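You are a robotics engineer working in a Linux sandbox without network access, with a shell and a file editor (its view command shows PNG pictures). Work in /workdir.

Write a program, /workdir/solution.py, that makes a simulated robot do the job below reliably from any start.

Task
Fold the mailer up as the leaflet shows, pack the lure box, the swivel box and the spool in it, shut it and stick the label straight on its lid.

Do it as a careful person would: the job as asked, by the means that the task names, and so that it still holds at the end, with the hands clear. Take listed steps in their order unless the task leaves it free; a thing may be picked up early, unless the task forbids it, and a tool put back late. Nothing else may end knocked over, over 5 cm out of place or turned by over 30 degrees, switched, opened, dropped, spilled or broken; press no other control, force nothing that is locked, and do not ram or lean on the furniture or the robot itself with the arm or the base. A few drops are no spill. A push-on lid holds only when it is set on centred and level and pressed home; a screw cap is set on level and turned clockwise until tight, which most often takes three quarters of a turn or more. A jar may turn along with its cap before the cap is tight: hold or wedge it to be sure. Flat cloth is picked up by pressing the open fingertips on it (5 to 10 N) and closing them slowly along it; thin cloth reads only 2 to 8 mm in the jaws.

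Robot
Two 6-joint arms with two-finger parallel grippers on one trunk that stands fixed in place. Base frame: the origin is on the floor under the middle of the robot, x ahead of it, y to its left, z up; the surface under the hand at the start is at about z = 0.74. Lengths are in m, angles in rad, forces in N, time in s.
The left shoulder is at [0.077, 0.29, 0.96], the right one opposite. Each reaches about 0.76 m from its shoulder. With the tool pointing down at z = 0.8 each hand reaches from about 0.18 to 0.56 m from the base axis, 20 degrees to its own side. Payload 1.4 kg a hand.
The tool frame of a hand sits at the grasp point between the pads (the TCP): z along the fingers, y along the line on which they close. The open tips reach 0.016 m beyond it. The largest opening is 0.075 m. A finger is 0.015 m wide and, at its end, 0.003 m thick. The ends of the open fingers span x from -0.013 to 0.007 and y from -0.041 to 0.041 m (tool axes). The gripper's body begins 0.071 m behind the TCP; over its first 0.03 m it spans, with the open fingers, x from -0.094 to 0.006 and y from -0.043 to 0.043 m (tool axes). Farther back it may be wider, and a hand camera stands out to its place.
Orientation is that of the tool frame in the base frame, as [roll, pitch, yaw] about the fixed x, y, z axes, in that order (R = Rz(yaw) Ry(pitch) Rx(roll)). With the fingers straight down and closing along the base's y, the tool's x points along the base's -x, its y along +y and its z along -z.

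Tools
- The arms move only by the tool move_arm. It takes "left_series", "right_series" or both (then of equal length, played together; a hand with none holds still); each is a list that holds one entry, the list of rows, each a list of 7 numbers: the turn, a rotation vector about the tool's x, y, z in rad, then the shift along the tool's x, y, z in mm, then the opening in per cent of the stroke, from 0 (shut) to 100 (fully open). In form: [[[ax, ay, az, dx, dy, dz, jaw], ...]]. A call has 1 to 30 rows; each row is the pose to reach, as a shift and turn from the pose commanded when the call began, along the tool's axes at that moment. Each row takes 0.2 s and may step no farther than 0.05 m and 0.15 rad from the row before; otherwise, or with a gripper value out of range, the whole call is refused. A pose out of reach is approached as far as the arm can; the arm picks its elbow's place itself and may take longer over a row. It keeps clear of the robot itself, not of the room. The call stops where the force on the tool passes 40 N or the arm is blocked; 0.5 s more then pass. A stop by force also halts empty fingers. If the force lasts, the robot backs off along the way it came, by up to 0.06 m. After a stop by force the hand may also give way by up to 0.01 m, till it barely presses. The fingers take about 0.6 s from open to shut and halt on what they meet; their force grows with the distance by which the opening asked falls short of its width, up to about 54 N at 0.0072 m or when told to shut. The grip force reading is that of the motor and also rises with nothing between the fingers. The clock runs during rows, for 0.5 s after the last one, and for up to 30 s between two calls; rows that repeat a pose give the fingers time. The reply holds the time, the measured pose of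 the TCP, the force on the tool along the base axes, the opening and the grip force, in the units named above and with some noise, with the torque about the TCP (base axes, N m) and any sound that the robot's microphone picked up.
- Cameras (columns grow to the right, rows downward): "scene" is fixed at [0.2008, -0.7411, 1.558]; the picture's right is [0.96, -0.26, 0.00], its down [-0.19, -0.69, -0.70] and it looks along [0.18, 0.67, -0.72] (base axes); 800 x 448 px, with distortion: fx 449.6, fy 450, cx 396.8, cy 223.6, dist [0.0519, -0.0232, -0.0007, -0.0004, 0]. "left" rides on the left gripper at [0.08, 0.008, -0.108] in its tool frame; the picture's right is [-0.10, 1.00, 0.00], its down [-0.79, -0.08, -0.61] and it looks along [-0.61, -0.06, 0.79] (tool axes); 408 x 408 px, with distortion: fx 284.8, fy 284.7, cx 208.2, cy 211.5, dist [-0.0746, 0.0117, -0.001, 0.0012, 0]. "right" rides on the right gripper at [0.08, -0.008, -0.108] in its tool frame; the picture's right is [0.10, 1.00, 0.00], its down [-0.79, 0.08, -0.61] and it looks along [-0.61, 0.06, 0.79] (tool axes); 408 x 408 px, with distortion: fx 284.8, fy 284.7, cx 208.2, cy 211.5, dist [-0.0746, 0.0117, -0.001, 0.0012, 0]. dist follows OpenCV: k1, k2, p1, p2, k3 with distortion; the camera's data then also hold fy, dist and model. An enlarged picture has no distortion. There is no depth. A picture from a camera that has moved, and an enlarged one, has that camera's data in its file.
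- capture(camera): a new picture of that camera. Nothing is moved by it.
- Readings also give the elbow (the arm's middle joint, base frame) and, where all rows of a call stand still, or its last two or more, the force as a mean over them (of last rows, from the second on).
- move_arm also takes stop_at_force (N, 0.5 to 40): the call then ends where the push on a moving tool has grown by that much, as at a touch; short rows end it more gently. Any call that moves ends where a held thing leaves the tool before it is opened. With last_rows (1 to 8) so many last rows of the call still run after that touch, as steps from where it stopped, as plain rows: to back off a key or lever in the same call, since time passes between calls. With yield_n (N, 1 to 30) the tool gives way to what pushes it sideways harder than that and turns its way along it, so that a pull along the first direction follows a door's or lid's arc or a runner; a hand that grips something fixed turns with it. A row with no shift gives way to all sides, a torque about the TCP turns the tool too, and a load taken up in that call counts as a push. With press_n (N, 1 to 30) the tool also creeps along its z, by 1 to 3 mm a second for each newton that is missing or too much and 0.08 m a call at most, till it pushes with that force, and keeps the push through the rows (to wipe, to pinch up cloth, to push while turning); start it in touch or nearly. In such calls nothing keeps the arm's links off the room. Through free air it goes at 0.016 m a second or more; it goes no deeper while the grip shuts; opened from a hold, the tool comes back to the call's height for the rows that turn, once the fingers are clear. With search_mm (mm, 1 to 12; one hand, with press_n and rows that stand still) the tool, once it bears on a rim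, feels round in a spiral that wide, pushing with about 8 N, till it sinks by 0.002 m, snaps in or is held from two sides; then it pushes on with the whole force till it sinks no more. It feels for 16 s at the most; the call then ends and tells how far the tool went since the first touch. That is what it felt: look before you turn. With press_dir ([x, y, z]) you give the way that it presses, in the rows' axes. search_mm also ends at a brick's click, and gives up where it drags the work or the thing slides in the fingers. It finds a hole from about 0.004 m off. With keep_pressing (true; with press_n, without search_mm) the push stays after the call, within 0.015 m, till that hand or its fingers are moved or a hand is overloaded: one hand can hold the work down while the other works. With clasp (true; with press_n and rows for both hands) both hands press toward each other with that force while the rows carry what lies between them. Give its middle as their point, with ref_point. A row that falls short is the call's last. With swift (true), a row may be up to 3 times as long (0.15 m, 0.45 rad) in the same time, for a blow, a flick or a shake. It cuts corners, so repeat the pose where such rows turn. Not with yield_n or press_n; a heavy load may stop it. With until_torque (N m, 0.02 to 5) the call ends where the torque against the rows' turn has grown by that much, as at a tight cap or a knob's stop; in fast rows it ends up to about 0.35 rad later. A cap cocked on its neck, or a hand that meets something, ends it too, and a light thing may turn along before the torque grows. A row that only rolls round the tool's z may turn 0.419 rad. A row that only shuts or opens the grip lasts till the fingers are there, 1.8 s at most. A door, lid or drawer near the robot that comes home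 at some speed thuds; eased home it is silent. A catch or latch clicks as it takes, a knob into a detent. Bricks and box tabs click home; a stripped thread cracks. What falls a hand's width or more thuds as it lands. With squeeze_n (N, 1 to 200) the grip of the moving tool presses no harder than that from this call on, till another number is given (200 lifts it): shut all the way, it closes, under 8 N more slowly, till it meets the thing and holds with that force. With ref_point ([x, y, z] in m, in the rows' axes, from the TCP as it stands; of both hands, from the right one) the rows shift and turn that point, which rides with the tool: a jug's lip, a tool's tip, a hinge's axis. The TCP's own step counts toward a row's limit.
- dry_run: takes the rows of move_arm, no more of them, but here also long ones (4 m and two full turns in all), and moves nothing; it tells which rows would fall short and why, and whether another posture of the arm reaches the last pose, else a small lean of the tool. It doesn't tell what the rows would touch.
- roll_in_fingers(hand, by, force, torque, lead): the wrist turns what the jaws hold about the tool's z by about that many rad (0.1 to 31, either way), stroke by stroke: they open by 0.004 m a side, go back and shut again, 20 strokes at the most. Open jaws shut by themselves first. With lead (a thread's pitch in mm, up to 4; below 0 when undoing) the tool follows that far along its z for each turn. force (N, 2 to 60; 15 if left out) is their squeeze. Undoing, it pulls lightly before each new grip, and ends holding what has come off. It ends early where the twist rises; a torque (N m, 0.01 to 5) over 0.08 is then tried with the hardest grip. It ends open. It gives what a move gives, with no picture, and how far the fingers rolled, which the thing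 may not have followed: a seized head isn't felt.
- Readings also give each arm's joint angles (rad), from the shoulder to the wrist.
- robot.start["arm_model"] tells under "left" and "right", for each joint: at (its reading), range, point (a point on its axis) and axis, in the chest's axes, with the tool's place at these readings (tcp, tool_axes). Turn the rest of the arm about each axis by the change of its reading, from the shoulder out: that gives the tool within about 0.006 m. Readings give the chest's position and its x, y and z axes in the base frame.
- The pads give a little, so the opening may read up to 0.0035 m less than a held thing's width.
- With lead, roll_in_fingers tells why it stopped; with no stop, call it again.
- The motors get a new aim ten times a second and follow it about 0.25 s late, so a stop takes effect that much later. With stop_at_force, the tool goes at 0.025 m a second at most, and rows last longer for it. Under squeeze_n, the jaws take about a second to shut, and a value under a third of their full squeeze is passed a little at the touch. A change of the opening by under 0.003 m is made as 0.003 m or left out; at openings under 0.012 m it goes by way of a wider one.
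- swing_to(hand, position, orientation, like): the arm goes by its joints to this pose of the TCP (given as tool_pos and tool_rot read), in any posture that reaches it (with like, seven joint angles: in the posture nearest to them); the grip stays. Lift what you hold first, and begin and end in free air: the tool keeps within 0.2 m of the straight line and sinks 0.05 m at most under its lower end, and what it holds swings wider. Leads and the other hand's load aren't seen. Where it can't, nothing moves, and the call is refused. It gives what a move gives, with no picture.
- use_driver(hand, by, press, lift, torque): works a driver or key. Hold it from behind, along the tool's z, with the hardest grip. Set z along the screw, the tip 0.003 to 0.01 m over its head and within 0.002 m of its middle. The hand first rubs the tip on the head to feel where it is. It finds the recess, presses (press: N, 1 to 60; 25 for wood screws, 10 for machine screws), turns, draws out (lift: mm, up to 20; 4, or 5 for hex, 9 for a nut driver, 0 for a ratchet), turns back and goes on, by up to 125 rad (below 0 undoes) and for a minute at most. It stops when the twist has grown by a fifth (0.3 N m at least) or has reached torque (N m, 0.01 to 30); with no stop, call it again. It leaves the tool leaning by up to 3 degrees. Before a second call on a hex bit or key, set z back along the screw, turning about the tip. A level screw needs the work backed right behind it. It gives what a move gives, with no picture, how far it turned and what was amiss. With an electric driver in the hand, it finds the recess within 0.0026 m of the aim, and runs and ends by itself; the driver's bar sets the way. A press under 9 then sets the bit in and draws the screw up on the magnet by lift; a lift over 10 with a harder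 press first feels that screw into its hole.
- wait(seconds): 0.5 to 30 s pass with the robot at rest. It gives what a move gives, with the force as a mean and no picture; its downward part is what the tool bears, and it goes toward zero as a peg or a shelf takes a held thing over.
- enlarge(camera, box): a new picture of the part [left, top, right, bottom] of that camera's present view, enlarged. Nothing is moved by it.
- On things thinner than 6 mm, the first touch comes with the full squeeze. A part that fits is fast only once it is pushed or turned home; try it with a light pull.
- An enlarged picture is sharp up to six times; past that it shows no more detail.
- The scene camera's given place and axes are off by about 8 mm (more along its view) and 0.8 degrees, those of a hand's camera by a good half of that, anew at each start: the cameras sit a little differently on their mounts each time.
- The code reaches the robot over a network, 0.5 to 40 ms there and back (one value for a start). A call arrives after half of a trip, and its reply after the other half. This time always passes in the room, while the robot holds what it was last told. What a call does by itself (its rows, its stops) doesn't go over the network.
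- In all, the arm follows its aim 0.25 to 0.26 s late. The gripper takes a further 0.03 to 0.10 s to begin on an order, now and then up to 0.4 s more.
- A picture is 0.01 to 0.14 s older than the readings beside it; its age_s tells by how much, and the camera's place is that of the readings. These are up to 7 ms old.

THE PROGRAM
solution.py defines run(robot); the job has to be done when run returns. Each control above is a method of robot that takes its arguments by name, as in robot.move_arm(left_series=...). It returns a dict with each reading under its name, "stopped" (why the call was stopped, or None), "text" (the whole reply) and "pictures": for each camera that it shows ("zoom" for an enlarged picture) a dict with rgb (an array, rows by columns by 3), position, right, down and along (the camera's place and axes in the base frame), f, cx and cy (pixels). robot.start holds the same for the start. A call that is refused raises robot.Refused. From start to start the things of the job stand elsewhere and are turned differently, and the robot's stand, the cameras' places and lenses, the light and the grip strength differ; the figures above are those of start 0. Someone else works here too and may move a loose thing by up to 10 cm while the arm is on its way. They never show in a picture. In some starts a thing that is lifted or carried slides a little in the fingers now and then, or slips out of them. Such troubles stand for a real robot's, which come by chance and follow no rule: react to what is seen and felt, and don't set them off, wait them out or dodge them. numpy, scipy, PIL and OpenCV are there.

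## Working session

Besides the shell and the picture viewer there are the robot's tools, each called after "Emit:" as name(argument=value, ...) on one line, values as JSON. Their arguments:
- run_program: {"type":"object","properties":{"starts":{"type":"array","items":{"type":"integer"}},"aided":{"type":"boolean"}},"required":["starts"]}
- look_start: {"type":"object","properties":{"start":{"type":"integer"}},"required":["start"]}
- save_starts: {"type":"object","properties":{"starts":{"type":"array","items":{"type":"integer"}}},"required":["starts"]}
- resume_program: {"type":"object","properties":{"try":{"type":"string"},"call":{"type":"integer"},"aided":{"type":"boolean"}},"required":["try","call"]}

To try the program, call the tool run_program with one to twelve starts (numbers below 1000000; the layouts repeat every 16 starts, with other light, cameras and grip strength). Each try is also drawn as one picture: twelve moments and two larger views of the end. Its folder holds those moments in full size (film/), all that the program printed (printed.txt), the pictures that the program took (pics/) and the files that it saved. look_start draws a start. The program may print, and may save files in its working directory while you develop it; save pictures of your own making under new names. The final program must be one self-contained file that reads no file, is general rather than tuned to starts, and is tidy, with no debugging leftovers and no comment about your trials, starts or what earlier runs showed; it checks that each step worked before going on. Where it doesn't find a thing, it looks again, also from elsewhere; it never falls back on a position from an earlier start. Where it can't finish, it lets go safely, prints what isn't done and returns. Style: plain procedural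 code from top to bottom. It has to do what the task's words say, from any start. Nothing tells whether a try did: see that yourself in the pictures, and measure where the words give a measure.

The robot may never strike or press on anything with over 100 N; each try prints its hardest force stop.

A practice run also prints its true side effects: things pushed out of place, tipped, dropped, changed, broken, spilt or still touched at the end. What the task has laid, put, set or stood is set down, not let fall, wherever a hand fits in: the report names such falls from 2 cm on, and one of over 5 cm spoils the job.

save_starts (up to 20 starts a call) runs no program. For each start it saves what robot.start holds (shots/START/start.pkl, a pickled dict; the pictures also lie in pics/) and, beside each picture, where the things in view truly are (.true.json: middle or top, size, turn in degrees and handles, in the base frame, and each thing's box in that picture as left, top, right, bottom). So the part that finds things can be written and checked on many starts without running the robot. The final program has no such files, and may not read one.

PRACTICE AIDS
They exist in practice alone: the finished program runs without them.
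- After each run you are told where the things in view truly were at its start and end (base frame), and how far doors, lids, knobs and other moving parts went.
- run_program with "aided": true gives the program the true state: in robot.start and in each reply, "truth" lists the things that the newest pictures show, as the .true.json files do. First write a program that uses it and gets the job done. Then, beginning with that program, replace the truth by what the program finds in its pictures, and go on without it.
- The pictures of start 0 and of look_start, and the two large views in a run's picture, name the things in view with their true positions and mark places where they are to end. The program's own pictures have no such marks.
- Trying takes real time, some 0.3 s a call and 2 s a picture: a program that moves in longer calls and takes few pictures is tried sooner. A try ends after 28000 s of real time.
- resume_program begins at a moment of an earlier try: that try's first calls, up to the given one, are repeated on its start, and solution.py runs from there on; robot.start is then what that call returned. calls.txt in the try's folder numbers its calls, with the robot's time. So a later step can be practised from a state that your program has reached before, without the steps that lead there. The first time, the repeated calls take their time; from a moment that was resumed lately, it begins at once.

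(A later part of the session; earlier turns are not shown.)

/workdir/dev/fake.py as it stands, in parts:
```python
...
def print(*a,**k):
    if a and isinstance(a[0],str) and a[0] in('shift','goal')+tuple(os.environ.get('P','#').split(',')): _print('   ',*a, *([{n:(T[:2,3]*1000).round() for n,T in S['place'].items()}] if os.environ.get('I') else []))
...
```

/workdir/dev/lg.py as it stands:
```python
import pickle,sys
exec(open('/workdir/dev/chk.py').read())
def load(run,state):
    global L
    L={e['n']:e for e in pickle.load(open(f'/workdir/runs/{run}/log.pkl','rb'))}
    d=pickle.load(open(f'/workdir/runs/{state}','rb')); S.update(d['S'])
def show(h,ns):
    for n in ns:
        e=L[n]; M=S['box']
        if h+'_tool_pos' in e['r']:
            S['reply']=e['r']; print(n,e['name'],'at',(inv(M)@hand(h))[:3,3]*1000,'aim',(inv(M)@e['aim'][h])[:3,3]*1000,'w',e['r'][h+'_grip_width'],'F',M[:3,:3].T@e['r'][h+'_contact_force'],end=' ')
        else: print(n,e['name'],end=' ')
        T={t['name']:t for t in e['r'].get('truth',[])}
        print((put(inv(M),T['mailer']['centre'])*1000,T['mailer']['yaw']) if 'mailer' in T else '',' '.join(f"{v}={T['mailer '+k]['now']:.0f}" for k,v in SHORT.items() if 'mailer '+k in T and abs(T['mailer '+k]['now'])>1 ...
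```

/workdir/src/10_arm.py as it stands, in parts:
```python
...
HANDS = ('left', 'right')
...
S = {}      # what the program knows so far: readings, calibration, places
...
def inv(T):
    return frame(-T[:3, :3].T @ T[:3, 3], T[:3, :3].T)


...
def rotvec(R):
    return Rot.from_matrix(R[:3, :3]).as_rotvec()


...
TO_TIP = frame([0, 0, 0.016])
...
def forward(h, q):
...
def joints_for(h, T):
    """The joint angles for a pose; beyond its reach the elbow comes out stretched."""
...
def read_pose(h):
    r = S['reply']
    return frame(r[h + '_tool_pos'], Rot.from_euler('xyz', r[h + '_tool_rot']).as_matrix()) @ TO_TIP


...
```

```bash
cd /workdir; cat src/56_slide.py; cat dev/chk.py | head -100
```

```text
# ---------------------------------------------------------------- sliding the blank into place
# Two fingertips push it, in opposite corners between an ear and a side flap.
# They stand as upright as they can: leaning ones jam on the table.

def in_corners(M, corner, gap=0.006, z=(0, 0)):
    tips = {}
    for h, height in zip(HANDS, z):
        p = put(M, -SIDE[h] * np.array([*corner, 0]) * [0.1385 + gap, 0.055 + gap, 0]) + height * UP
        heading, distance = bearing(h, p)
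        tips[h] = pointing(p, heading, ramp(distance, (0.25, -3), (0.46, 0), (0.52, 12), (0.64, 40)))
    return tips


def can_push(M, corner, margin):
    tips = in_corners(M, corner)
    return tips['left'][1, 3] - tips['right'][1, 3] > 0.075 and all(
        min(T[0, 3] - S['front edge'], reach(h, T), clearance(hand_points(T, 0), ITEMS).min()) > margin for h, T in tips.items())


def strokes_along(path, margin):
    """The corners and the poses of each stroke that pushes the blank along the path; none if that can't be done."""
    able = {corner: [can_push(M, corner, margin) for M in path] + [False] for corner in product((-1, 1), repeat=2)}
    strokes, first = [], 0
    for _ in range(4):
        end, corner = max((fits.index(False, first), corner) for corner, fits in able.items())
        if end == len(path):
            return strokes + [(corner, path[first:])]
        if end < first + 3:
            break
        strokes.append((corner, path[first:end - 1]))
        first = end - 2
    return []


def plan_slide(goal, but):
    """The strokes of a way to the goal on which the blank stays on the table and clear of things."""
    middle = frame([0, 0.03, 0])
    a, b = [np.r_[(M @ middle)[:2, 3], yaw_of(M)] for M in (S['box'], goal)]
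    short, ways = wrap(b[2] - a[2]), []
    vias = [(a + b)[:2] / 2] + list(product(S['front edge'] + np.arange(0.1, 0.27, 0.03), np.arange(-0.16, 0.13, 0.04)))
    for angle, via, share in product([short, short - 2 * np.pi * np.sign(short)][:1 + (abs(short) > 2.2)], vias, (0.1, 0.5)):
        knots = np.array([a, [*via, a[2] + share * angle], [*via, a[2] + (1 - share) * angle], [*b[:2], a[2] + angle]])
        run = np.r_[0, np.cumsum(np.linalg.norm(np.diff(knots, axis=0) * [1, 1, 0.15], axis=1) + 1e-6)]
        path = [flat(*ramp(t, *np.c_[run, knots])) @ inv(middle) for t in np.linspace(0, run[-1], int(run[-1] / 0.01) + 2)]
        gaps = clearance(np.vstack([put(M, OUTLINE) for M in path]), but).reshape(len(path), -1).min(1)
        ways.append((0.05 * tightness(gaps) + run[-1], path))
    ways.sort(key=lambda way: way[0])
    for margin in (0.016, 0.008, -0.01):
        found = []
        for cost, path in ways[:60]:
            strokes = strokes_along(path, margin) if len(found) < 4 and cost < ways[0][0] + 2 else []
            found += [(cost + 0.1 * len(strokes), strokes)] if strokes else []
        if found:
            return min(found, key=lambda f: f[0])[1]
    raise Failed('the blank cannot be slid into place')


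def push_blank(corner, path):
    def both(stops, step):
        count = max(len(line(S['aim'][h], stops[h], step)) for h in HANDS)
        length = {h: np.linalg.norm(stops[h][:3, 3] - S['aim'][h][:3, 3]) + 1e-6 for h in HANDS}
        return play({h: line(S['aim'][h], stops[h], length[h] / (count - 0.01)) + [stops[h]] for h in HANDS})

    above = in_corners(path[0], corner, 0.009, (0.045, 0.045))
    need(play({h: arc(h, S['aim'][h], above[h]) for h in HANDS}, {h: 0 for h in HANDS}))
    both(in_corners(path[0], corner, 0.009, (0.012, 0.012)), 0.02)
    both(in_corners(path[0], corner, 0.009, (-0.005, -0.005)), 0.004)
    z = np.array([hand(h)[2, 3] - TABLE for h in HANDS])
    tips = [in_corners(path[0], corner, gap, z) for gap in (0.009, 0.005, 0, -0.004, -0.006)]
    tips += [in_corners(M, corner, -0.006, z) for M in path + path[-1:]]
    steps = {h: np.diff([t[h][:3, 3] for t in tips[:1] + tips], axis=0) for h in HANDS}
    drag = {h: [*(2 * d / (np.linalg.norm(d, axis=1)[:, None] + 0.001) - 2.5 * UP)] for h, d in steps.items()}
    if play({h: [t[h] for t in tips + tips[-1:] * 3] for h in HANDS}, push={h: drag[h] + [-UP, -0.5 * UP] for h in HANDS}):
        print('  touch', z * 1000, [miss(h) for h in HANDS])
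        S['box'] = path[-1]
        apart = in_corners(path[-1], corner, 0.008, z + 0.002)
        play({h: line(S['aim'][h], apart[h], 0.01) + [apart[h]] for h in HANDS}, push={h: np.zeros(3) for h in HANDS})
    play({h: line(S['aim'][h], raised(S['aim'][h], 60)) for h in HANDS})


def slide_to(goal):
    """Slide the blank near enough to the goal for its front wall to be lifted and taken."""
    for stroke in range(8):
        error = np.abs(put(goal, OUTLINE) - put(S['box'], OUTLINE)).max()
        print('  slide', round(error * 1000), round(1000 * ease(front_poses())), round(1000 * past_edge(S['box'])))
        if error < 0.008 + 0.002 * stroke or (error < 0.035 + 0.004 * stroke and ease(front_poses()) > 0.01 - 0.001 * stroke
                                              and abs(past_edge(S['box']) + 0.002) > 0.01):
            return
        push_blank(*plan_slide(goal, ())[0])
        travel('left', aside('left'))
        look('right', doubt=2)
    raise Failed('the blank did not slide into place')


def front_poses():
    """The farthest poses of lifting and taking the front wall."""
    return ([('right', on_back_wall(), 0)] + [('left', at_front_edge(angle, 9), 100) for angle in (0, 25, 50, 80)]
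            + [('left', fork('left', 34, 34, radius, -22, 80), 80) for radius in (94, 41)])


def taking_poses(h):
    return [(h, fork(h, 86, 0, 96, -21, 55), 55), (h, fork(h, 90, 0, 41, 0, 0), 0)]


def ear_poses(h):
    return [(h, T, 0) for T in (at(h, [156, 100, 6], 164, 52, -90), at(h, [122, 100, 6], 164, 52, -90), behind_back_ear(h, 125, 28),
                                backed(before_front_ear(h, 0, 82, -16), 70), before_front_ear(h, 175, 82))]


def side_poses(h):
    return ([(h, shifted(on_side(h, *ramp(0, *ROLL)), along(h, 0.018 * EX)), 0)]
            + [(h, on_side(h, *ramp(t, *ROLL)), 60) for t in (9, 22, 31, 45)])


def back_poses():
    return [('right', behind_lid('right', angle, out), 0) for angle, out in ((22, 100), (22, 0), (58, 0), (80, 0), (98, 0))]


def folding_poses():
    return front_poses() + back_poses() + [pose for h in HANDS for pose in taking_poses(h) + ear_poses(h) + side_poses(h)]


def past_edge(M):
    """How far the blank's front edge is from the table's, where a finger is to lift it."""
    return put(M, [-0.034, -0.1205, 0])[0] - S['front edge']


def make_ready(overview):
    """Choose a place where both hands can fold the blank, and get the items out of the way."""
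    map_table(overview)
    for name in ITEMS:
        if name not in S['place']:
            S['place'][name] = seek('left', name)
    if 'feeder' not in S['place']:
        S['place']['feeder'] = seek('right', 'label', FEEDER_TOP)
        travel('right', parked('right'))
    goal = best_place(folding_poses(), {}, (-102, -92, -82), ITEMS, lambda M: tightness(abs(past_edge(M) + 0.002) - 0.01))
    hands = [hand_points(goal @ inv(S['box']) @ T, jaw) for _, T, jaw in folding_poses()]
    used = [X[X[:, 2] < TABLE + 0.035] for X in hands]
    for corner, path in plan_slide(goal, ITEMS):
        used += [put(M, corners) for M in path for corners in SLABS.values()]
        used += [T[:3, 3] + block((-12, 12), (-12, 12), (0,)) for M in path for T in in_corners(M, corner).values()]
    print('goal', goal[:2, 3] * 1000, np.degrees(yaw_of(goal)), S['front edge'], S['left edge'])
    clear_table(distances_from(used))
    travel('left', aside('left'))
    look('right', doubt=2)
    S['station'] = goal
# offline clearance tool: exec after src files
import glob
for f_ in sorted(glob.glob('/workdir/src/[1-8]*.py')): exec(open(f_).read())
exec(open('/workdir/dev/dbg.py').read())
from scipy.spatial import ConvexHull
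S['offset']={h:np.zeros(6) for h in HANDS}
S['box']=flat(0.42,0.02,-np.pi/2)
def rect(x0,x1,y0,y1): return [(x0,y0),(x1,y0),(x1,y1),(x0,y1)]
POLY={'floor':rect(-93.2,93.2,-47.5,47.5),'front':rect(-89.8,89.8,-120.5,-47.5),'back':rect(-89.8,89.8,47.5,120.5),'lid':rect(-82,82,120.5,212.4),
 'tuck':[(-77.4,212.4),(77.4,212.4),(77.4,262),(60,280),(-60,280),(-77.4,262)]}
ear=[(89.8,51),(133.2,53),(133.2,102.5),(108.6,117.3),(89.8,118.7)]
for s in (-1,1):
    for n,p in (('back ear',ear),('front ear',[(x,-y) for x,y in ear]),('outer',rect(93.2,166.4,-49,49)),('top',rect(166.4,173.1,-44.7,44.7)),('inner',[(173.1,-44.7),(244.2,-41.7),(244.2,41.7),(173.1,44.7)]),
      ('wing',[(82,122),(92.1,124.6),(113.9,133.3),(138.2,153.7),(146,163),(146,183.5),(82,206.3)])): POLY[(n,s)]=[(s*x,y) for x,y in p]
def _pts(p):
    p=np.array(p,float); e=[a+(b-a)*t for a,b in zip(p,np.roll(p,-1,0)) for t in np.arange(0,1,2/np.linalg.norm(b-a))]
    g=np.mgrid[p[:,0].min():p[:,0].max():4,p[:,1].min():p[:,1].max():4].reshape(2,-1).T; E=ConvexHull(p).equations
    return np.c_[(q:=np.vstack([e,g[(g@E[:,:2].T+E[:,2]).max(1)<0]])),np.full(len(q),1.5)]/1000
PTS={k:_pts(p) for k,p in POLY.items()}
def box_(x0,x1,y0,y1,z0,z1): return [(x,y,z) for x in(x0,x1) for y in(y0,y1) for z in(z0,z1)]
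def parts(jaw):
    w=jaw*.375; P={}
    for s in(-1,1):
        P['f%+d'%s]=[(x,s*(w+t),z) for z,x0,th in((0,-6,2.5),(-29,-39,6.5)) for x in(x0,6) for t in(0,th)]
        P['F%+d'%s]=[(x,s*(w+t),z) for z,x0,th in((-29,-39,6.5),(-76,-94,22),(-87,-94,22)) for x in(x0,6) for t in(0,th)]
    P['body']=box_(-96,7,-44,44,-126,-87); P['motor']=box_(-80,-8,-36,36,-215,-126); P['cam']=box_(58,103,-25,25,-150,-112); P['brk']=box_(0,70,-18,18,-145,-122)
    return {k:np.array(v)/1000 for k,v in P.items()}
_E={}
def eqs(jaw):
    j=round(jaw)
    if j not in _E: _E[j]={k:(v,np.unique(ConvexHull(v).equations.round(6),axis=0)) for k,v in parts(j).items()}
    return _E[j]
def nm(k): return k if isinstance(k,str) else k[0].replace(' ','_')+'%+d'%k[1]
def gaps(T,jaw,ang,lim=8,M=None):
    M=S['box'] if M is None else M; out={}
    for k,p in PTS.items():
        q=put(inv(T)@M@panel(k,ang),p)
        d={n:(q@E[:,:3].T+E[:,3]).max(1).min()*1000-1.5 for n,(v,E) in eqs(jaw).items()}; n=min(d,key=d.get)
        if d[n]<lim: out[nm(k)]=f'{n}:{d[n]:.0f}'
    return out
def check(h,T,jaw,ang,tag='',lim=8,other=None,M=None):
    q=joints_for(h,T); m=np.minimum(q-LIMITS[:,0],LIMITS[:,1]-q); V={k:put(T,v[0]) for k,v in eqs(jaw).items()}
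    hi=np.vstack([v for k,v in V.items() if k[0]!='f']); al=np.vstack(list(V.values())); mid=al[np.abs(al[:,1])<0.42]
    s=f'{tag} {h[0]} room {np.degrees(m.min()):.0f}(j{m.argmin()+1}) z{(hi[:,2].min()-TABLE)*1000:.0f} x{mid[:,0].min()*1000 if len(mid) else 999:.0f}'
    if other is not None: s+=' apart %.0f'%(apart_(h,T,other)*1000)
    print(s,' '.join(f'{k}={v}' for k,v in gaps(T,jaw,ang,lim,M).items()))
SPH=[(np.array(w),g) for w,g in [([[0.0, -50.1, 16.1, 22.0, 170.0], [0.0, 133.2, -31.2, 81.8, 50.0], [0.0, 190.4, 41.4, 82.9, 15.9], [0.0, 258.8, 2.4, 58.9, 42.9], [1.0, -4.2, -8.6, -6.3, 42.4], [1.0, 40.1, 1.8, 14.1, 40.9], [1.0, 78.9, -1.2, 81.2, 27.9], [2.0, -8.4, -21.7, 47.3, 12.9], [2.0, 31.7, 73.7, 2.8, 0.4], [3.0, -41.0, 55.4, -95.4, 10.8], [3.0, -72.7, -19.3, -87.5, 31.6], [3.0, 81.8, 24.9, -141.5, 26.2], [3.0, -82.6, 35.4, -107.2, 17.3], [3.0, -19.2, 3.3, -75.7, 31.9], [3.0, -13.0, -25.6, -14.3, 30.2]], 0.04454690396200822), ([[0.0, -38.1, 11.2, 23.7, 163.2], [0.0, 145.5, -34.3, 82.8, 44.5], [0.0, 186.5, 29.8, 85.6, 21.7], [0.0, 246.1, -18.2, 54.4, 35.5], [1.0, 36.1, 14.9, 2.6, 29.0], [1.0, 109.6, -17.3, -6.0, 13.2], [1.0, 36.4, -5.3, 37.4, 35.3], [2.0, 3.9, -1.9, 78.2, 29.3], [2.0, 38.6, 64.6, 15.5, -4.7], [3.0, -83.3, 35.0, -106.8, 17.4], [3.0, -80.5, -17.5, -93.3, 23.5], [3.0, 94.3, 20.0, -143.2, 20.7], [3.0, -47.2, -14.7, -64.4, 33.9], [3.0, -23.2, 14.2, -87.7, 29.8], [3.0, 11.8, -27.2, -1.9, 23.6]], 0.04193580981540673)]]
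def links(h,T):
    q=joints_for(h,T); s=SIDE[h]; R=turn(2,-s*q[0]); p=np.array([0.06,0.3*s,0.96])+R@[0.02,0,0]; out=[]
    for a,l in ((q[1],[0,0,0.264]),(q[2]-np.pi/2,[0.245,0,0.06]),(q[3],[0.074,0,0])):
        R=R@turn(1,a); out.append(frame(p,R)); p=p+R@l
    return np.array(out[1:]+[frame(p,R@turn(2,s*(q[4]-np.pi/2))),T])
def apart_(h,A,B,why=False):
    La,Lb=links(h,A),links(OTHER[h],B); r=[]
    for w,g in SPH:
        own=w[:,0].astype(int); f=lambda L:np.einsum('kij,kj->ki',L[own,:3,:3],w[:,1:4]/1000)+L[own,:3,3]
        d=np.linalg.norm(f(La)[:,None]-f(Lb)[None],axis=2)-(w[:,4,None]+w[:,4])/1000+g*((own[:,None]==3)&(own==3)); r.append((d.min(),np.unravel_index(d.argmin(),d.shape)))
    return [(round(d*1000),int(i),int(j)) for d,(i,j) in r] if why else min(d for d,_ in r)
def ordered(h,T,F):
    q=joints_for(h,T); return forward(h,q+sag(h,q,np.array(F,float)))
PLACES=((0.41,0.05),(0.46,-0.03),(0.46,0.06))
def search(h,tips,states,others=(),jaw=0,ignore=(),heads=range(0,360,15),leans=(0,10,20,30,40,50,58),rolls=range(-180,180,30),top=6,push=18):
    """states: list of (angles, move of the blank); others: poses of other hand in mailer frame"""
    out=[]; B=S['box']; S['box']=np.eye(4); Ms=[flat(x,y,-np.pi/2) for x,y in PLACES]
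    V0=np.vstack([v[0] for k,v in eqs(jaw).items() if k[0]!='f'])
    for p in tips:
      for hd in heads:
        for lean in leans:
          for roll in rolls:
            T=at(h,p,hd,lean,roll); V=put(T,V0)
            if V[:,2].min()<0.012 or put(Ms[0],V)[:,0].min()<0.19: continue
            r=np.degrees(min(room(h,M@T) for M in Ms))
            if r<8: continue
            a=min([apart_(h,ordered(h,M@T,[0,0,-push]),M@O)*1000 for O in others for M in Ms]+[99])
            if a<-5: continue
            g=min([float(v.split(':')[1]) for ang,M in states for k,v in gaps(T,jaw,ang,20,M).items() if k not in ignore]+[20])
            out.append((min(g,r*0.8,a),g,round(r),round(a),tuple(p),hd,lean,roll))
    S['box']=B
    for o in sorted(out,reverse=True)[:top]: print('  score %.0f gap %.0f room %d apart %d'%o[:4],*o[4:])
def trace(h,steps,other=None,ignore=(),lim=8,places=None):
    """steps() -> list of (tag,T,jaw,angles); other() -> pose"""
    rows={}
    for i,(x,y) in enumerate(places or PLACES):
        S['box']=flat(x,y,-np.pi/2)
        for tag,T,jaw,ang in steps():
            q=joints_for(h,T); m=np.degrees(np.minimum(q-LIMITS[:,0],LIMITS[:,1]-q)); r=rows.setdefault(tag,dict(room=(99,0),apart=99,x=999))
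            r['room']=min(r['room'],(round(m.min()),int(m.argmin())+1)); V={k:put(T,v[0]) for k,v in eqs(jaw).items()}; r['x']=min(r['x'],round(np.vstack(list(V.values()))[:,0].min()*1000))
            if other: r['apart']=min(r['apart'],round(1000*apart_(h,T,other())))
            if i==0:
                r['z']=round((np.vstack([v for k,v in V.items() if k[0]!='f'])[:,2].min()-TABLE)*1000); r['g']=' '.join(f'{k}={v}' for k,v in gaps(T,jaw,ang,lim).items() if not k.startswith(tuple(ignore) or '#')); r['q']=np.degrees(q).round().astype(int)
                if other:
                    O=other(); P=np.vstack([a+(b-a)*t for v,_ in eqs(0).values() for a in v for b in v for t in (0,.25,.5)]); P=put(inv(T)@O,P)
                    d=min((P@E[:,:3].T+E[:,3]).max(1).min() for _,E in eqs(jaw).values())*1000
                    if d<25: r['g']+=' HAND:%.0f'%d
    for tag,r in rows.items(): print(f"{tag} room{r['room']} ap{r['apart']} x{r['x']} z{r['z']} q{r['q'][3:]} {r['g']}")
PLACES=((0.40,0.04),(0.45,0.04),(0.43,0.0))
```

```bash
cd /workdir; cat > /tmp/a.py <<'E'
exec(open('/workdir/dev/lg.py').read())
for k,ns in ((0,range(89,95)),(2,range(78,84)),(3,range(115,120)),(6,range(91,96)),(12,range(100,105))):
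    print('--',k); load(f'072_start{k}',f'072_start{k}/state_slid.pkl'); show('right',ns)
    for n in ns:
        e=L[n]
        if e['name']=='move_arm': print('   ',n,'order tip',(inv(S['box'])@forward('right',e['order']['right']+S['offset']['right']))[:3,3]*1000,np.degrees(np.delete(e['r']['right_joint angles'],2)),np.degrees(e['order']['right']))
import glob
for k in (1,5,7,8,10,13,14):
    load(f'072_start{k}',f'072_start{k}/state_slid.pkl'); n=pickle.load(open(f'/workdir/runs/072_start{k}/state_slid.pkl','rb'))['n']; print('--',k); show('right',range(n+2,n+4))
E
python3 /tmp/a.py 2>&1 | cut -c1-220
```

```text
-- 0
89 capture (array([-3.4,  0.8,  2. ]), -99.0) 
90 move_arm at [42.7 95.9 38.2] aim [ 42. 102.  42.] w 0.0 F [0.2 1.1 2.4] (array([-3.4,  0.8,  2. ]), -99.0) 
91 move_arm at [38.5 98.5  5.8] aim [ 42. 102.   2.] w 0.0 F [0.  0.3 2.6] (array([-4.6,  1.6,  1. ]), -98.0) 
92 move_arm at [38.4 98.7  5.3] aim [ 42. 102.   2.] w 0.0 F [ 1.5 -0.3  5.8] (array([-4.6,  1.6,  2. ]), -98.0) 
93 swing_to at [37.9 99.   6.2] aim [ 42. 102.   2.] w 0.0 F [1.  0.1 2.6] (array([-4.6,  1.6,  2. ]), -98.0) 
94 swing_to at [38.3 99.8  6.6] aim [ 42. 102.   2.] w 0.0 F [ 1.  -0.4  1.4] (array([-4.6,  1.6,  2. ]), -98.0) 
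    90 order tip [39.9 92.6 27.5] [ 28.9  53.1  75.1  19.6  63.5 -41.3] [ 29.   54.5  75.5  17.9  62.3 -40.8]
    91 order tip [ 40.8  91.5 -12.7] [ 28.8  57.2  76.1  13.3  62.9 -41. ] [ 29.   59.1  76.7  12.1  62.3 -40.8]
    92 order tip [ 118.9   19.9 -103. ] [ 28.8  57.2  76.2  13.   62.9 -41. ] [ 29.   66.1  80.8  22.3  68.8 -40.8]
-- 2
78 capture (array([ 3.6, -3.2,  1. ]), -95.0) 
79 move_arm at [43.8 99.4 36.7] aim [ 42. 102.  42.] w 0.0 F [ 4.3 -7.6  0.7] (array([ 3.6, -3.2,  1. ]), -95.0) 
80 move_arm at [ 39.  102.9   9.2] aim [ 42. 102.   2.] w 0.0 F [1.2 0.3 5.1] (array([ 2.5, -2.3,  1. ]), -95.0) 
81 move_arm at [ 39.5 103.1   7.7] aim [ 42. 102.   2.] w 0.0 F [0.5 0.9 5.2] (array([ 2.4, -1.3,  2. ]), -95.0) 
82 swing_to at [ 38.7 103.8   9.7] aim [ 42. 102.   2.] w 0.0 F [ 0.1 -0.6  3.1] (array([ 2.4, -1.3,  2. ]), -95.0) 
83 swing_to at [ 39.2 104.2   9.9] aim [ 42. 102.   2.] w 0.0 F [-0.1 -0.7  1.6] (array([ 2.4, -1.3,  2. ]), -95.0) 
    79 order tip [ 34.1 101.4  35.9] [ 28.1  66.9  49.3  37.4  60.1 -45.6] [ 28.5  67.9  48.6  35.4  58.9 -45.8]
    80 order tip [ 39.9  92.6 -14.5] [ 28.1  69.5  51.4  31.1  59.5 -45.5] [ 28.5  71.7  52.2  29.8  58.9 -45.8]
    81 order tip [ 114.4   17.5 -116.1] [ 28.1  69.5  51.8  30.5  59.6 -45.5] [ 28.5  79.1  56.5  39.5  65.7 -45.8]
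-- 3
115 capture (array([-1.5, -7.4,  1. ]), -102.0) 
116 move_arm at [46.2 96.6 35.1] aim [ 42. 102.  42.] w 0.0 F [-1.3  0.5  0.9] (array([-1.5, -7.4,  1. ]), -102.0) 
117 move_arm at [ 40.6 100.4   9. ] aim [ 42. 102.   2.] w 0.0 F [-1.5  0.9 -0.5] (array([-1.7, -6.4,  2. ]), -102.0) 
118 swing_to at [ 41.  100.3   8.9] aim [ 42. 102.   2.] w 0.0 F [ 1.1 -2.5  0.1] (array([-1.7, -6.4,  2. ]), -102.0) 
119 swing_to at [ 41.4 100.9   8.8] aim [ 42. 102.   2.] w 0.0 F [ 0.5 -0.1  0.3] (array([-1.7, -6.4,  2. ]), -102.0) 
    116 order tip [40.7 92.6 28.5] [ 29.3  48.7  85.   15.9  66.6 -35.7] [ 29.7  49.7  85.6  13.8  65.6 -34.7]
    117 order tip [ 41.7  91.6 -11.6] [ 29.3  52.3  86.    9.5  66.2 -35.4] [ 29.7  54.7  86.7   7.7  65.6 -34.7]
-- 6
91 capture (array([-10.4,  -3.2,   2. ]), -94.0) 
92 move_arm at [42.8 98.8 35.5] aim [ 42. 102.  42.] w 0.0 F [ 4.9 -8.1  0. ] (array([-10.4,  -3.2,   2. ]), -94.0) 
93 move_arm at [ 39.8 100.5   5.4] aim [ 42. 102.   2.] w 0.0 F [ 1.5 -2.8  3.3] (array([-10.4,  -3.2,   1. ]), -94.0) 
94 move_arm at [ 40.2 100.6   4.9] aim [ 42. 102.   2.] w 0.0 F [ 2.7 -0.6  4.7] (array([-10.4,  -3.2,   2. ]), -94.0) 
95 swing_to at [ 39.7 100.9   5.9] aim [ 42. 102.   2.] w 0.0 F [ 2.  -2.8  3.4] (array([-10.4,  -3.2,   2. ]), -94.0) 
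    92 order tip [ 34.  100.9  36.1] [ 26.3  64.7  52.7  33.8  59.  -47.6] [ 26.6  65.8  51.2  32.7  57.7 -47.2]
    93 order tip [ 39.3  91.7 -14.1] [ 26.2  67.8  54.1  28.3  58.4 -47.6] [ 26.6  69.7  54.8  27.1  57.7 -47.2]
    94 order tip [ 108.5   16.1 -112.2] [ 26.2  67.9  54.   28.4  58.4 -47.6] [ 26.6  77.   59.   36.3  64.8 -47.2]
-- 12
100 capture (array([-3.5, -5.5,  2. ]), -98.0) 
101 move_arm at [44.3 97.1 38.5] aim [ 42. 102.  42.] w 0.0 F [ 2.3 -4.1  0.3] (array([-3.5, -5.5,  2. ]), -98.0) 
102 move_arm at [ 38.3 100.6   7.3] aim [ 42. 102.   2.] w 0.0 F [0.5 0.3 2.3] (array([-4.7, -4.6,  2. ]), -97.0) 
103 move_arm at [ 37.8 101.5   7. ] aim [ 42. 102.   2.] w 0.0 F [ 1.  -0.7  4.6] (array([-5.8, -3.8,  2. ]), -97.0) 
104 swing_to at [ 37.3 101.6   7.9] aim [ 42. 102.   2.] w 0.0 F [ 1.9 -0.6  3.5] (array([-5.8, -3.8,  2. ]), -97.0) 
    101 order tip [ 33.8 100.7  36.6] [ 28.1  60.2  61.6  29.1  62.2 -41.9] [ 28.3  61.7  60.3  26.9  60.9 -41.2]
    102 order tip [ 40.3  91.5 -13.7] [ 28.1  64.   62.4  23.1  61.4 -41.7] [ 28.3  65.9  63.6  21.3  60.9 -41.2]
    103 order tip [ 117.2   17.8 -110.7] [ 28.   63.8  63.1  21.9  61.3 -41.5] [ 28.3  73.1  67.8  31.3  67.5 -41.2]
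-- 1
104 move_arm at [ 42.6 100.1   6.7] aim [ 42. 102.   2.] w 0.0 F [ 0.6 -0.8  5. ] (array([-6. , -2.3,  2. ]), -109.0) 
105 move_arm at [46.6 96.1  0.5] aim [ 42. 102.   2.] w 0.0 F [ 3.8 -2.7 25.9] (array([-6.4, -1.4,  2. ]), -109.0) 
-- 5
89 move_arm at [ 37.9 100.5   6.7] aim [ 42. 102.   2.] w 0.0 F [-1.6  0.3  3. ] (array([4.5, 7.2, 1. ]), -100.0) 
90 move_arm at [41.3 97.  -0.2] aim [ 42. 102.   2.] w 0.0 F [ 1.3 -0.3 21.9] (array([4.5, 7.2, 2. ]), -100.0) 
-- 7
99 move_arm at [37.7 97.9  5.7] aim [ 42. 102.   2.] w 0.0 F [ 1.5 -0.4  4.1] (array([7.4, 8.3, 1. ]), -99.0) 
100 move_arm at [42. 94. -1.] aim [ 42. 102.   2.] w 0.0 F [ 0.5  0.5 21.7] (array([7.4, 8.3, 2. ]), -99.0) 
-- 8
93 move_arm at [39.8 99.8  6.1] aim [ 42. 102.   2.] w 0.0 F [0.9 0.6 2.7] (array([10.1,  7.9,  1. ]), -98.0) 
94 move_arm at [43.  98.1  1. ] aim [ 42. 102.   2.] w 0.0 F [ 3.1 -2.6 23.4] (array([9. , 8.8, 2. ]), -98.0) 
-- 10
89 move_arm at [38.2 99.5  7. ] aim [ 42. 102.   2.] w 0.0 F [1.5 0.1 4. ] (array([12.6,  8.4,  2. ]), -99.0) 
90 move_arm at [40.9 97.   2.1] aim [ 42. 102.   2.] w 0.0 F [ 0.4 -1.9 22.9] (array([11.6,  8.2,  2. ]), -99.0) 
-- 13
79 move_arm at [40.5 97.8  5.7] aim [ 42. 102.   2.] w 0.0 F [1.5 1.6 3.8] (array([-17. ,   3.7,   1. ]), -100.0) 
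80 move_arm at [43.5 95.6 -1.9] aim [ 42. 102.   2.] w 0.0 F [ 2.3 -1.2 20.6] (array([-17.2,   4.7,   2. ]), -100.0) 
-- 14
117 move_arm at [ 43.8 101.8   3.6] aim [ 42. 102.   2.] w 0.0 F [ 0.1 -0.3  1.6] (array([-7.7,  8.7,  2. ]), -103.0) 
118 move_arm at [46.  98.  -3.6] aim [ 42. 102.   2.] w 0.0 F [-1.   0.7 18.6] (array([-7.7,  8.7,  2. ]), -103.0) 
```

```bash
cd /workdir; cat > /tmp/a.py <<'E'
exec(open('/workdir/dev/lg.py').read())
import glob
# all calls: command error vs stopped
rows=[]
for run in sorted(glob.glob('/workdir/runs/07[0-2]_start*')):
    try: L=pickle.load(open(run+'/log.pkl','rb'))
    except Exception: continue
    prev=None
    for e in L:
        if e['name']=='move_arm':
            for h in HANDS:
                S['reply']=e['r']; T=read_pose(h)@inv(TO_TIP); O=forward(h,e['order'][h])@inv(TO_TIP)
                d=np.linalg.norm(T[:3,3]-O[:3,3])*1000; a=np.degrees(np.linalg.norm(rotvec(inv(T)@O))); dq=np.degrees(e['order'][h]-joints_for(h,T@TO_TIP))
                st=e['r']['stopped'] or ''
                if (d>110 and not st) or ('blocked' in st and h in st): rows.append((round(d),round(a),dq.round(1),run[-12:],e['n'],h,st[:80]))
for r in sorted(rows,key=lambda r:-r[0])[:45]: print(*r)
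E
python3 /tmp/a.py 2>&1 | cut -c1-220; grep -h "blocked" runs/*/out.txt runs/*/printed.txt 2>/dev/null | sed 's/.*: the arm/the arm/' | cut -c1-90 | sort | uniq -c
```

```text
175 29 [ 0.1 11.   6.  11.4 -2.5 -0.2] /072_start10 178 left stopped in row 10 (left hand): the arm was blocked; the commanded pose is now th
162 24 [ 0.4  9.6  4.7  8.9  6.1 -0.2] s/072_start2 81 right stopped in row 6 (right hand): the arm was blocked (hand on something outside); 
160 24 [0.3 9.3 4.6 9.5 6.2 0.3] /072_start12 103 right stopped in row 6 (right hand): the arm was blocked (hand on something outside); 
157 23 [ 0.5  9.4  4.1  8.7  7.4 -0.2] s/071_start6 148 right stopped in row 6 (right hand): the arm was blocked (hand on something outside); 
157 26 [-0.   9.7  5.6 10.8 -2.1 -0.6] s/072_start5 204 left 
157 23 [0.3 9.2 4.9 7.8 6.4 0.4] s/072_start6 94 right stopped in row 6 (right hand): the arm was blocked (hand on something outside); 
154 24 [0.1 8.9 4.5 9.3 5.9 0.3] s/072_start0 92 right stopped in row 6 (right hand): the arm was blocked (hand on something outside); 
142 23 [ 0.1  7.6  4.3 10.1  7.4  0. ] s/071_start0 131 right 
142 23 [ 0.1  7.6  4.4 10.   7.5  0.1] s/071_start0 132 right 
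141 23 [0.2 7.6 4.4 9.5 7.4 0.2] s/071_start0 124 right 
141 23 [0.2 7.7 4.2 9.8 7.4 0.1] s/071_start0 125 right 
141 23 [0.1 7.6 4.3 9.9 7.4 0.1] s/071_start0 126 right 
141 23 [0.1 7.5 4.4 9.8 7.4 0.1] s/071_start0 127 right 
141 23 [ 0.1  7.6  4.3 10.1  7.4  0. ] s/071_start0 129 right 
141 23 [ 0.1  7.6  4.3 10.1  7.4  0. ] s/071_start0 130 right 
140 23 [0.2 7.7 4.3 9.4 7.3 0. ] s/071_start0 120 right 
140 23 [0.2 7.6 4.3 9.5 7.5 0.1] s/071_start0 121 right 
140 23 [0.2 7.6 4.4 9.5 7.5 0.1] s/071_start0 122 right 
140 23 [0.2 7.6 4.4 9.5 7.5 0.1] s/071_start0 123 right 
138 22 [0.2 7.9 4.3 8.3 7.4 0.2] s/071_start0 116 right 
138 22 [0.2 7.9 4.3 8.3 7.4 0.1] s/071_start0 117 right 
138 22 [0.2 7.9 4.3 8.3 7.4 0.1] s/071_start0 118 right 
138 22 [-0.1  7.2  4.9  9.5  6.1 -0.1] /071_start13 154 right 
138 22 [-0.1  7.2  4.8  9.7  6.2 -0.1] /071_start13 156 right 
137 22 [0.  7.2 4.9 9.2 6.2 0. ] /071_start13 149 right 
137 22 [-0.   7.2  4.9  9.4  6.2 -0.1] /071_start13 150 right 
137 22 [-0.1  7.2  4.9  9.4  6.2 -0.1] /071_start13 151 right 
137 22 [-0.1  7.2  4.8  9.5  6.2 -0.1] /071_start13 153 right 
137 22 [-0.1  7.2  4.7  9.7  6.2 -0.1] /071_start13 155 right 
136 21 [0.1 7.9 4.3 7.8 7.2 0.4] s/071_start0 110 right 
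136 21 [0.2 7.9 4.3 7.9 7.3 0.3] s/071_start0 111 right 
136 21 [0.2 7.9 4.2 7.9 7.3 0.3] s/071_start0 112 right 
136 21 [0.2 7.9 4.3 7.9 7.3 0.3] s/071_start0 113 right 
136 21 [0.2 7.9 4.3 7.9 7.3 0.3] s/071_start0 114 right 
136 22 [0.2 7.9 4.2 8.1 7.3 0.3] s/071_start0 115 right 
136 22 [0.2 7.4 4.7 8.7 6.5 0.3] /071_start13 134 right 
136 22 [0.1 7.3 4.8 8.8 6.3 0.1] /071_start13 140 right 
136 22 [0.1 7.3 4.9 8.7 6.4 0.1] /071_start13 141 right 
136 22 [0.1 7.3 4.9 8.7 6.4 0.1] /071_start13 142 right 
136 22 [0.1 7.3 4.9 8.7 6.4 0.1] /071_start13 144 right 
136 22 [0.1 7.2 4.9 8.7 6.4 0.1] /071_start13 145 right 
136 22 [0.1 7.2 4.9 8.7 6.4 0.1] /071_start13 146 right 
136 22 [0.1 7.2 4.9 8.7 6.4 0.1] /071_start13 147 right 
136 22 [ 0.1  7.3  4.9  8.9  6.2 -0.1] /071_start13 148 right 
135 22 [0.1 7.4 4.8 8.6 6.4 0.2] /071_start13 135 right 
      5 the arm was blocked (hand on something outside); the commanded pose is now the measured on
     10 the arm was blocked; the commanded pose is now the measured one []
      1 the arm would meet the other arm; short by 0.007 m and 0.07 rad)']
```

```bash
cd /workdir; for k in 5 8 10; do echo "--- $k"; grep -n -B0 -A14 -E "^== (E2|H2)" runs/072_start$k/out.txt | cut -c1-250 | grep -v "look"; done; for k in 1 7 13 14; do echo "--- $k"; grep -A1 dragged runs/072_start$k/out.txt | cut -c1-200; done
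```

```text
--- 5
41:== E2 190 363
42-[196] scooped: M(463,-63,741,y-99,t0) F=89 B=25 lfe=90 lbe~=64 lO=9 lT=6 lI=5 rfe=90 rbe=66
43-[202] dragged: M(464,-62,741,y-100,t0) F=89 B=25 lfe=89 lbe=89 lO=90 lT=70 lI=111 rfe=90 rbe=66
44-False [-5.7 -8.6 -2. ]
45-[205] dragged: M(464,-62,741,y-100,t0) F=89 B=25 lfe=89 lbe=89 lO=90 lT=70 lI=110 rfe=90 rbe=66
46-False [ -4.3 -11.3  -8.7]
47-FAILED fold a side wall did not click home ['fold_up:1544', 'fold_side:1524', 'need:889']
48-[212] fail: M(464,-62,741,y-100,t0) F=89 B=25 lfe=89 lbe=89 lO=90 lT=70 lI=109 rfe=90 rbe=66
--- 8
35:== E2 176 336
36-[182] scooped: M(423,5,741,y-94,t0) F=89 B=27 lfe=90 lbe~=65 lO=8 lT=6 lI=6 rfe=90 rbe=63
37-  ! 184 stopped in row 15 (left hand): the held thing left the tool; the commanded pose is now the measured one []
38-  ! 191 None ['heard: click']
39-[192] dragged: M(423,5,741,y-94,t0) F=88 B=27 lfe=89 lbe=89 lO=90 lT=84 lI=96 rfe=90 rbe=63
40-True [ -5.4  -8.2 -13.2]
42-shift left [414.  25.] -90.0 ease 10 28
44:== H2 210 397
45-[216] scooped: M(424,21,741,y-91,t0) F=89 B=27 lfe=89 lbe=89 lO=90 lT=83 lI=96 rfe~=90 rbe~=63 rO=9 rT=6 rI=5
46-[222] dragged: M(425,20,741,y-91,t0) F=89 B=27 lfe~=89 lbe=89 lO=90 lT=83 lI=96 rfe=90 rbe=90 rO=90 rT=69 rI=111
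47-False [-2.1 -6.1  1.3]
48-[225] dragged: M(425,20,741,y-91,t0) F=89 B=27 lfe~=89 lbe=89 lO=90 lT=83 lI=96 rfe=90 rbe=90 rO=90 rT=72 rI=109
49-False [ 1.1 -8.  -3. ]
50-FAILED fold a side wall did not click home ['fold_up:1550', 'fold_side:1524', 'need:889']
51-[232] fail: M(425,20,741,y-91,t0) F=89 B=27 lfe~=89 lbe=89 lO=90 lT=83 lI=96 rfe=89 rbe=89 rO=90 rT=74 rI=105
--- 10
32:== E2 160 307
33-[166] scooped: M(474,-60,741,y-100,t0) F=89 B=26 lfe=90 lbe~=64 lO=9 lT=6 lI=6 rfe=90 rbe=65
34-  ! 168 stopped in row 15 (left hand): the held thing left the tool; the commanded pose is now the measured one []
35-[176] dragged: M(475,-59,741,y-101,t0) F=88 B=26 lfe=90 lbe=90 lO=90 lT=68 lI=112 rfe=90 rbe=65
36-False [-5.4 -5.9 -1.6]
37-  ! 178 stopped in row 10 (left hand): the arm was blocked; the commanded pose is now the measured one []
38-FAILED fold a move was cut short ['fold_up:1544', 'fold_side:1522', 'roll_side:1476', 'follow:897', 'need:889']
39-[185] fail: M(475,-59,741,y-101,t0) F=89 B=26 lfe=90 lbe=90 lO=90 lT=69 lI=111 rfe=90 rbe=65
--- 1
[199] dragged: M(401,-43,741,y-104,t0) F=88 B=27 lfe=89 lbe=89 lO=90 lT=83 lI=98 rfe=90 rbe=63
True [ -3.7  -8.3 -10.9]
--
[226] dragged: M(407,-37,741,y-104,t0) F=89 B=27 lfe~=89 lbe=89 lO=90 lT=82 lI=98 rfe=89 rbe=89 rO=90 rT=82 rI=98
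True [-3.4 -6.2 -4.4]
--- 7
[192] dragged: M(441,-49,741,y-102,t0) F=88 B=26 lfe=89 lbe=89 lO=90 lT=88 lI=93 rfe=91 rbe=62
True [ -4.   -9.9 -19. ]
--
[226] dragged: M(393,-11,741,y-91,t0) F=89 B=26 lfe~=89 lbe=89 lO=90 lT=87 lI~=92 rfe=89 rbe=89 rO=90 rT=80 rI=100
True [ -1.7  -6.7 -10.2]
--- 13
[166] dragged: M(445,37,741,y-100,t0) F=89 B=25 lfe=89 lbe=89 lO=90 lT=88 lI=93 rfe=90 rbe=66
True [ -2.4 -10.  -16. ]
--
[193] dragged: M(449,44,741,y-99,t0) F=89 B~=25 lfe~=89 lbe=89 lO=90 lT=87 lI=93 rfe=89 rbe=89 rO=90 rT=85 rI=96
True [ -5.2  -7.8 -10.3]
--- 14
[206] dragged: M(481,-88,741,y-93,t0) F=88 B=24 lfe=89 lbe=89 lO=90 lT=86 lI=94 rfe=90 rbe=63
True [ -5.5  -7.4 -15. ]
--
[240] dragged: M(479,-77,741,y-93,t0) F=88 B~=24 lfe~=89 lbe=89 lO=90 lT=85 lI=94 rfe=89 rbe=89 rO=90 rT=83 rI=98
True [ -5.4  -6.9 -12.4]
```

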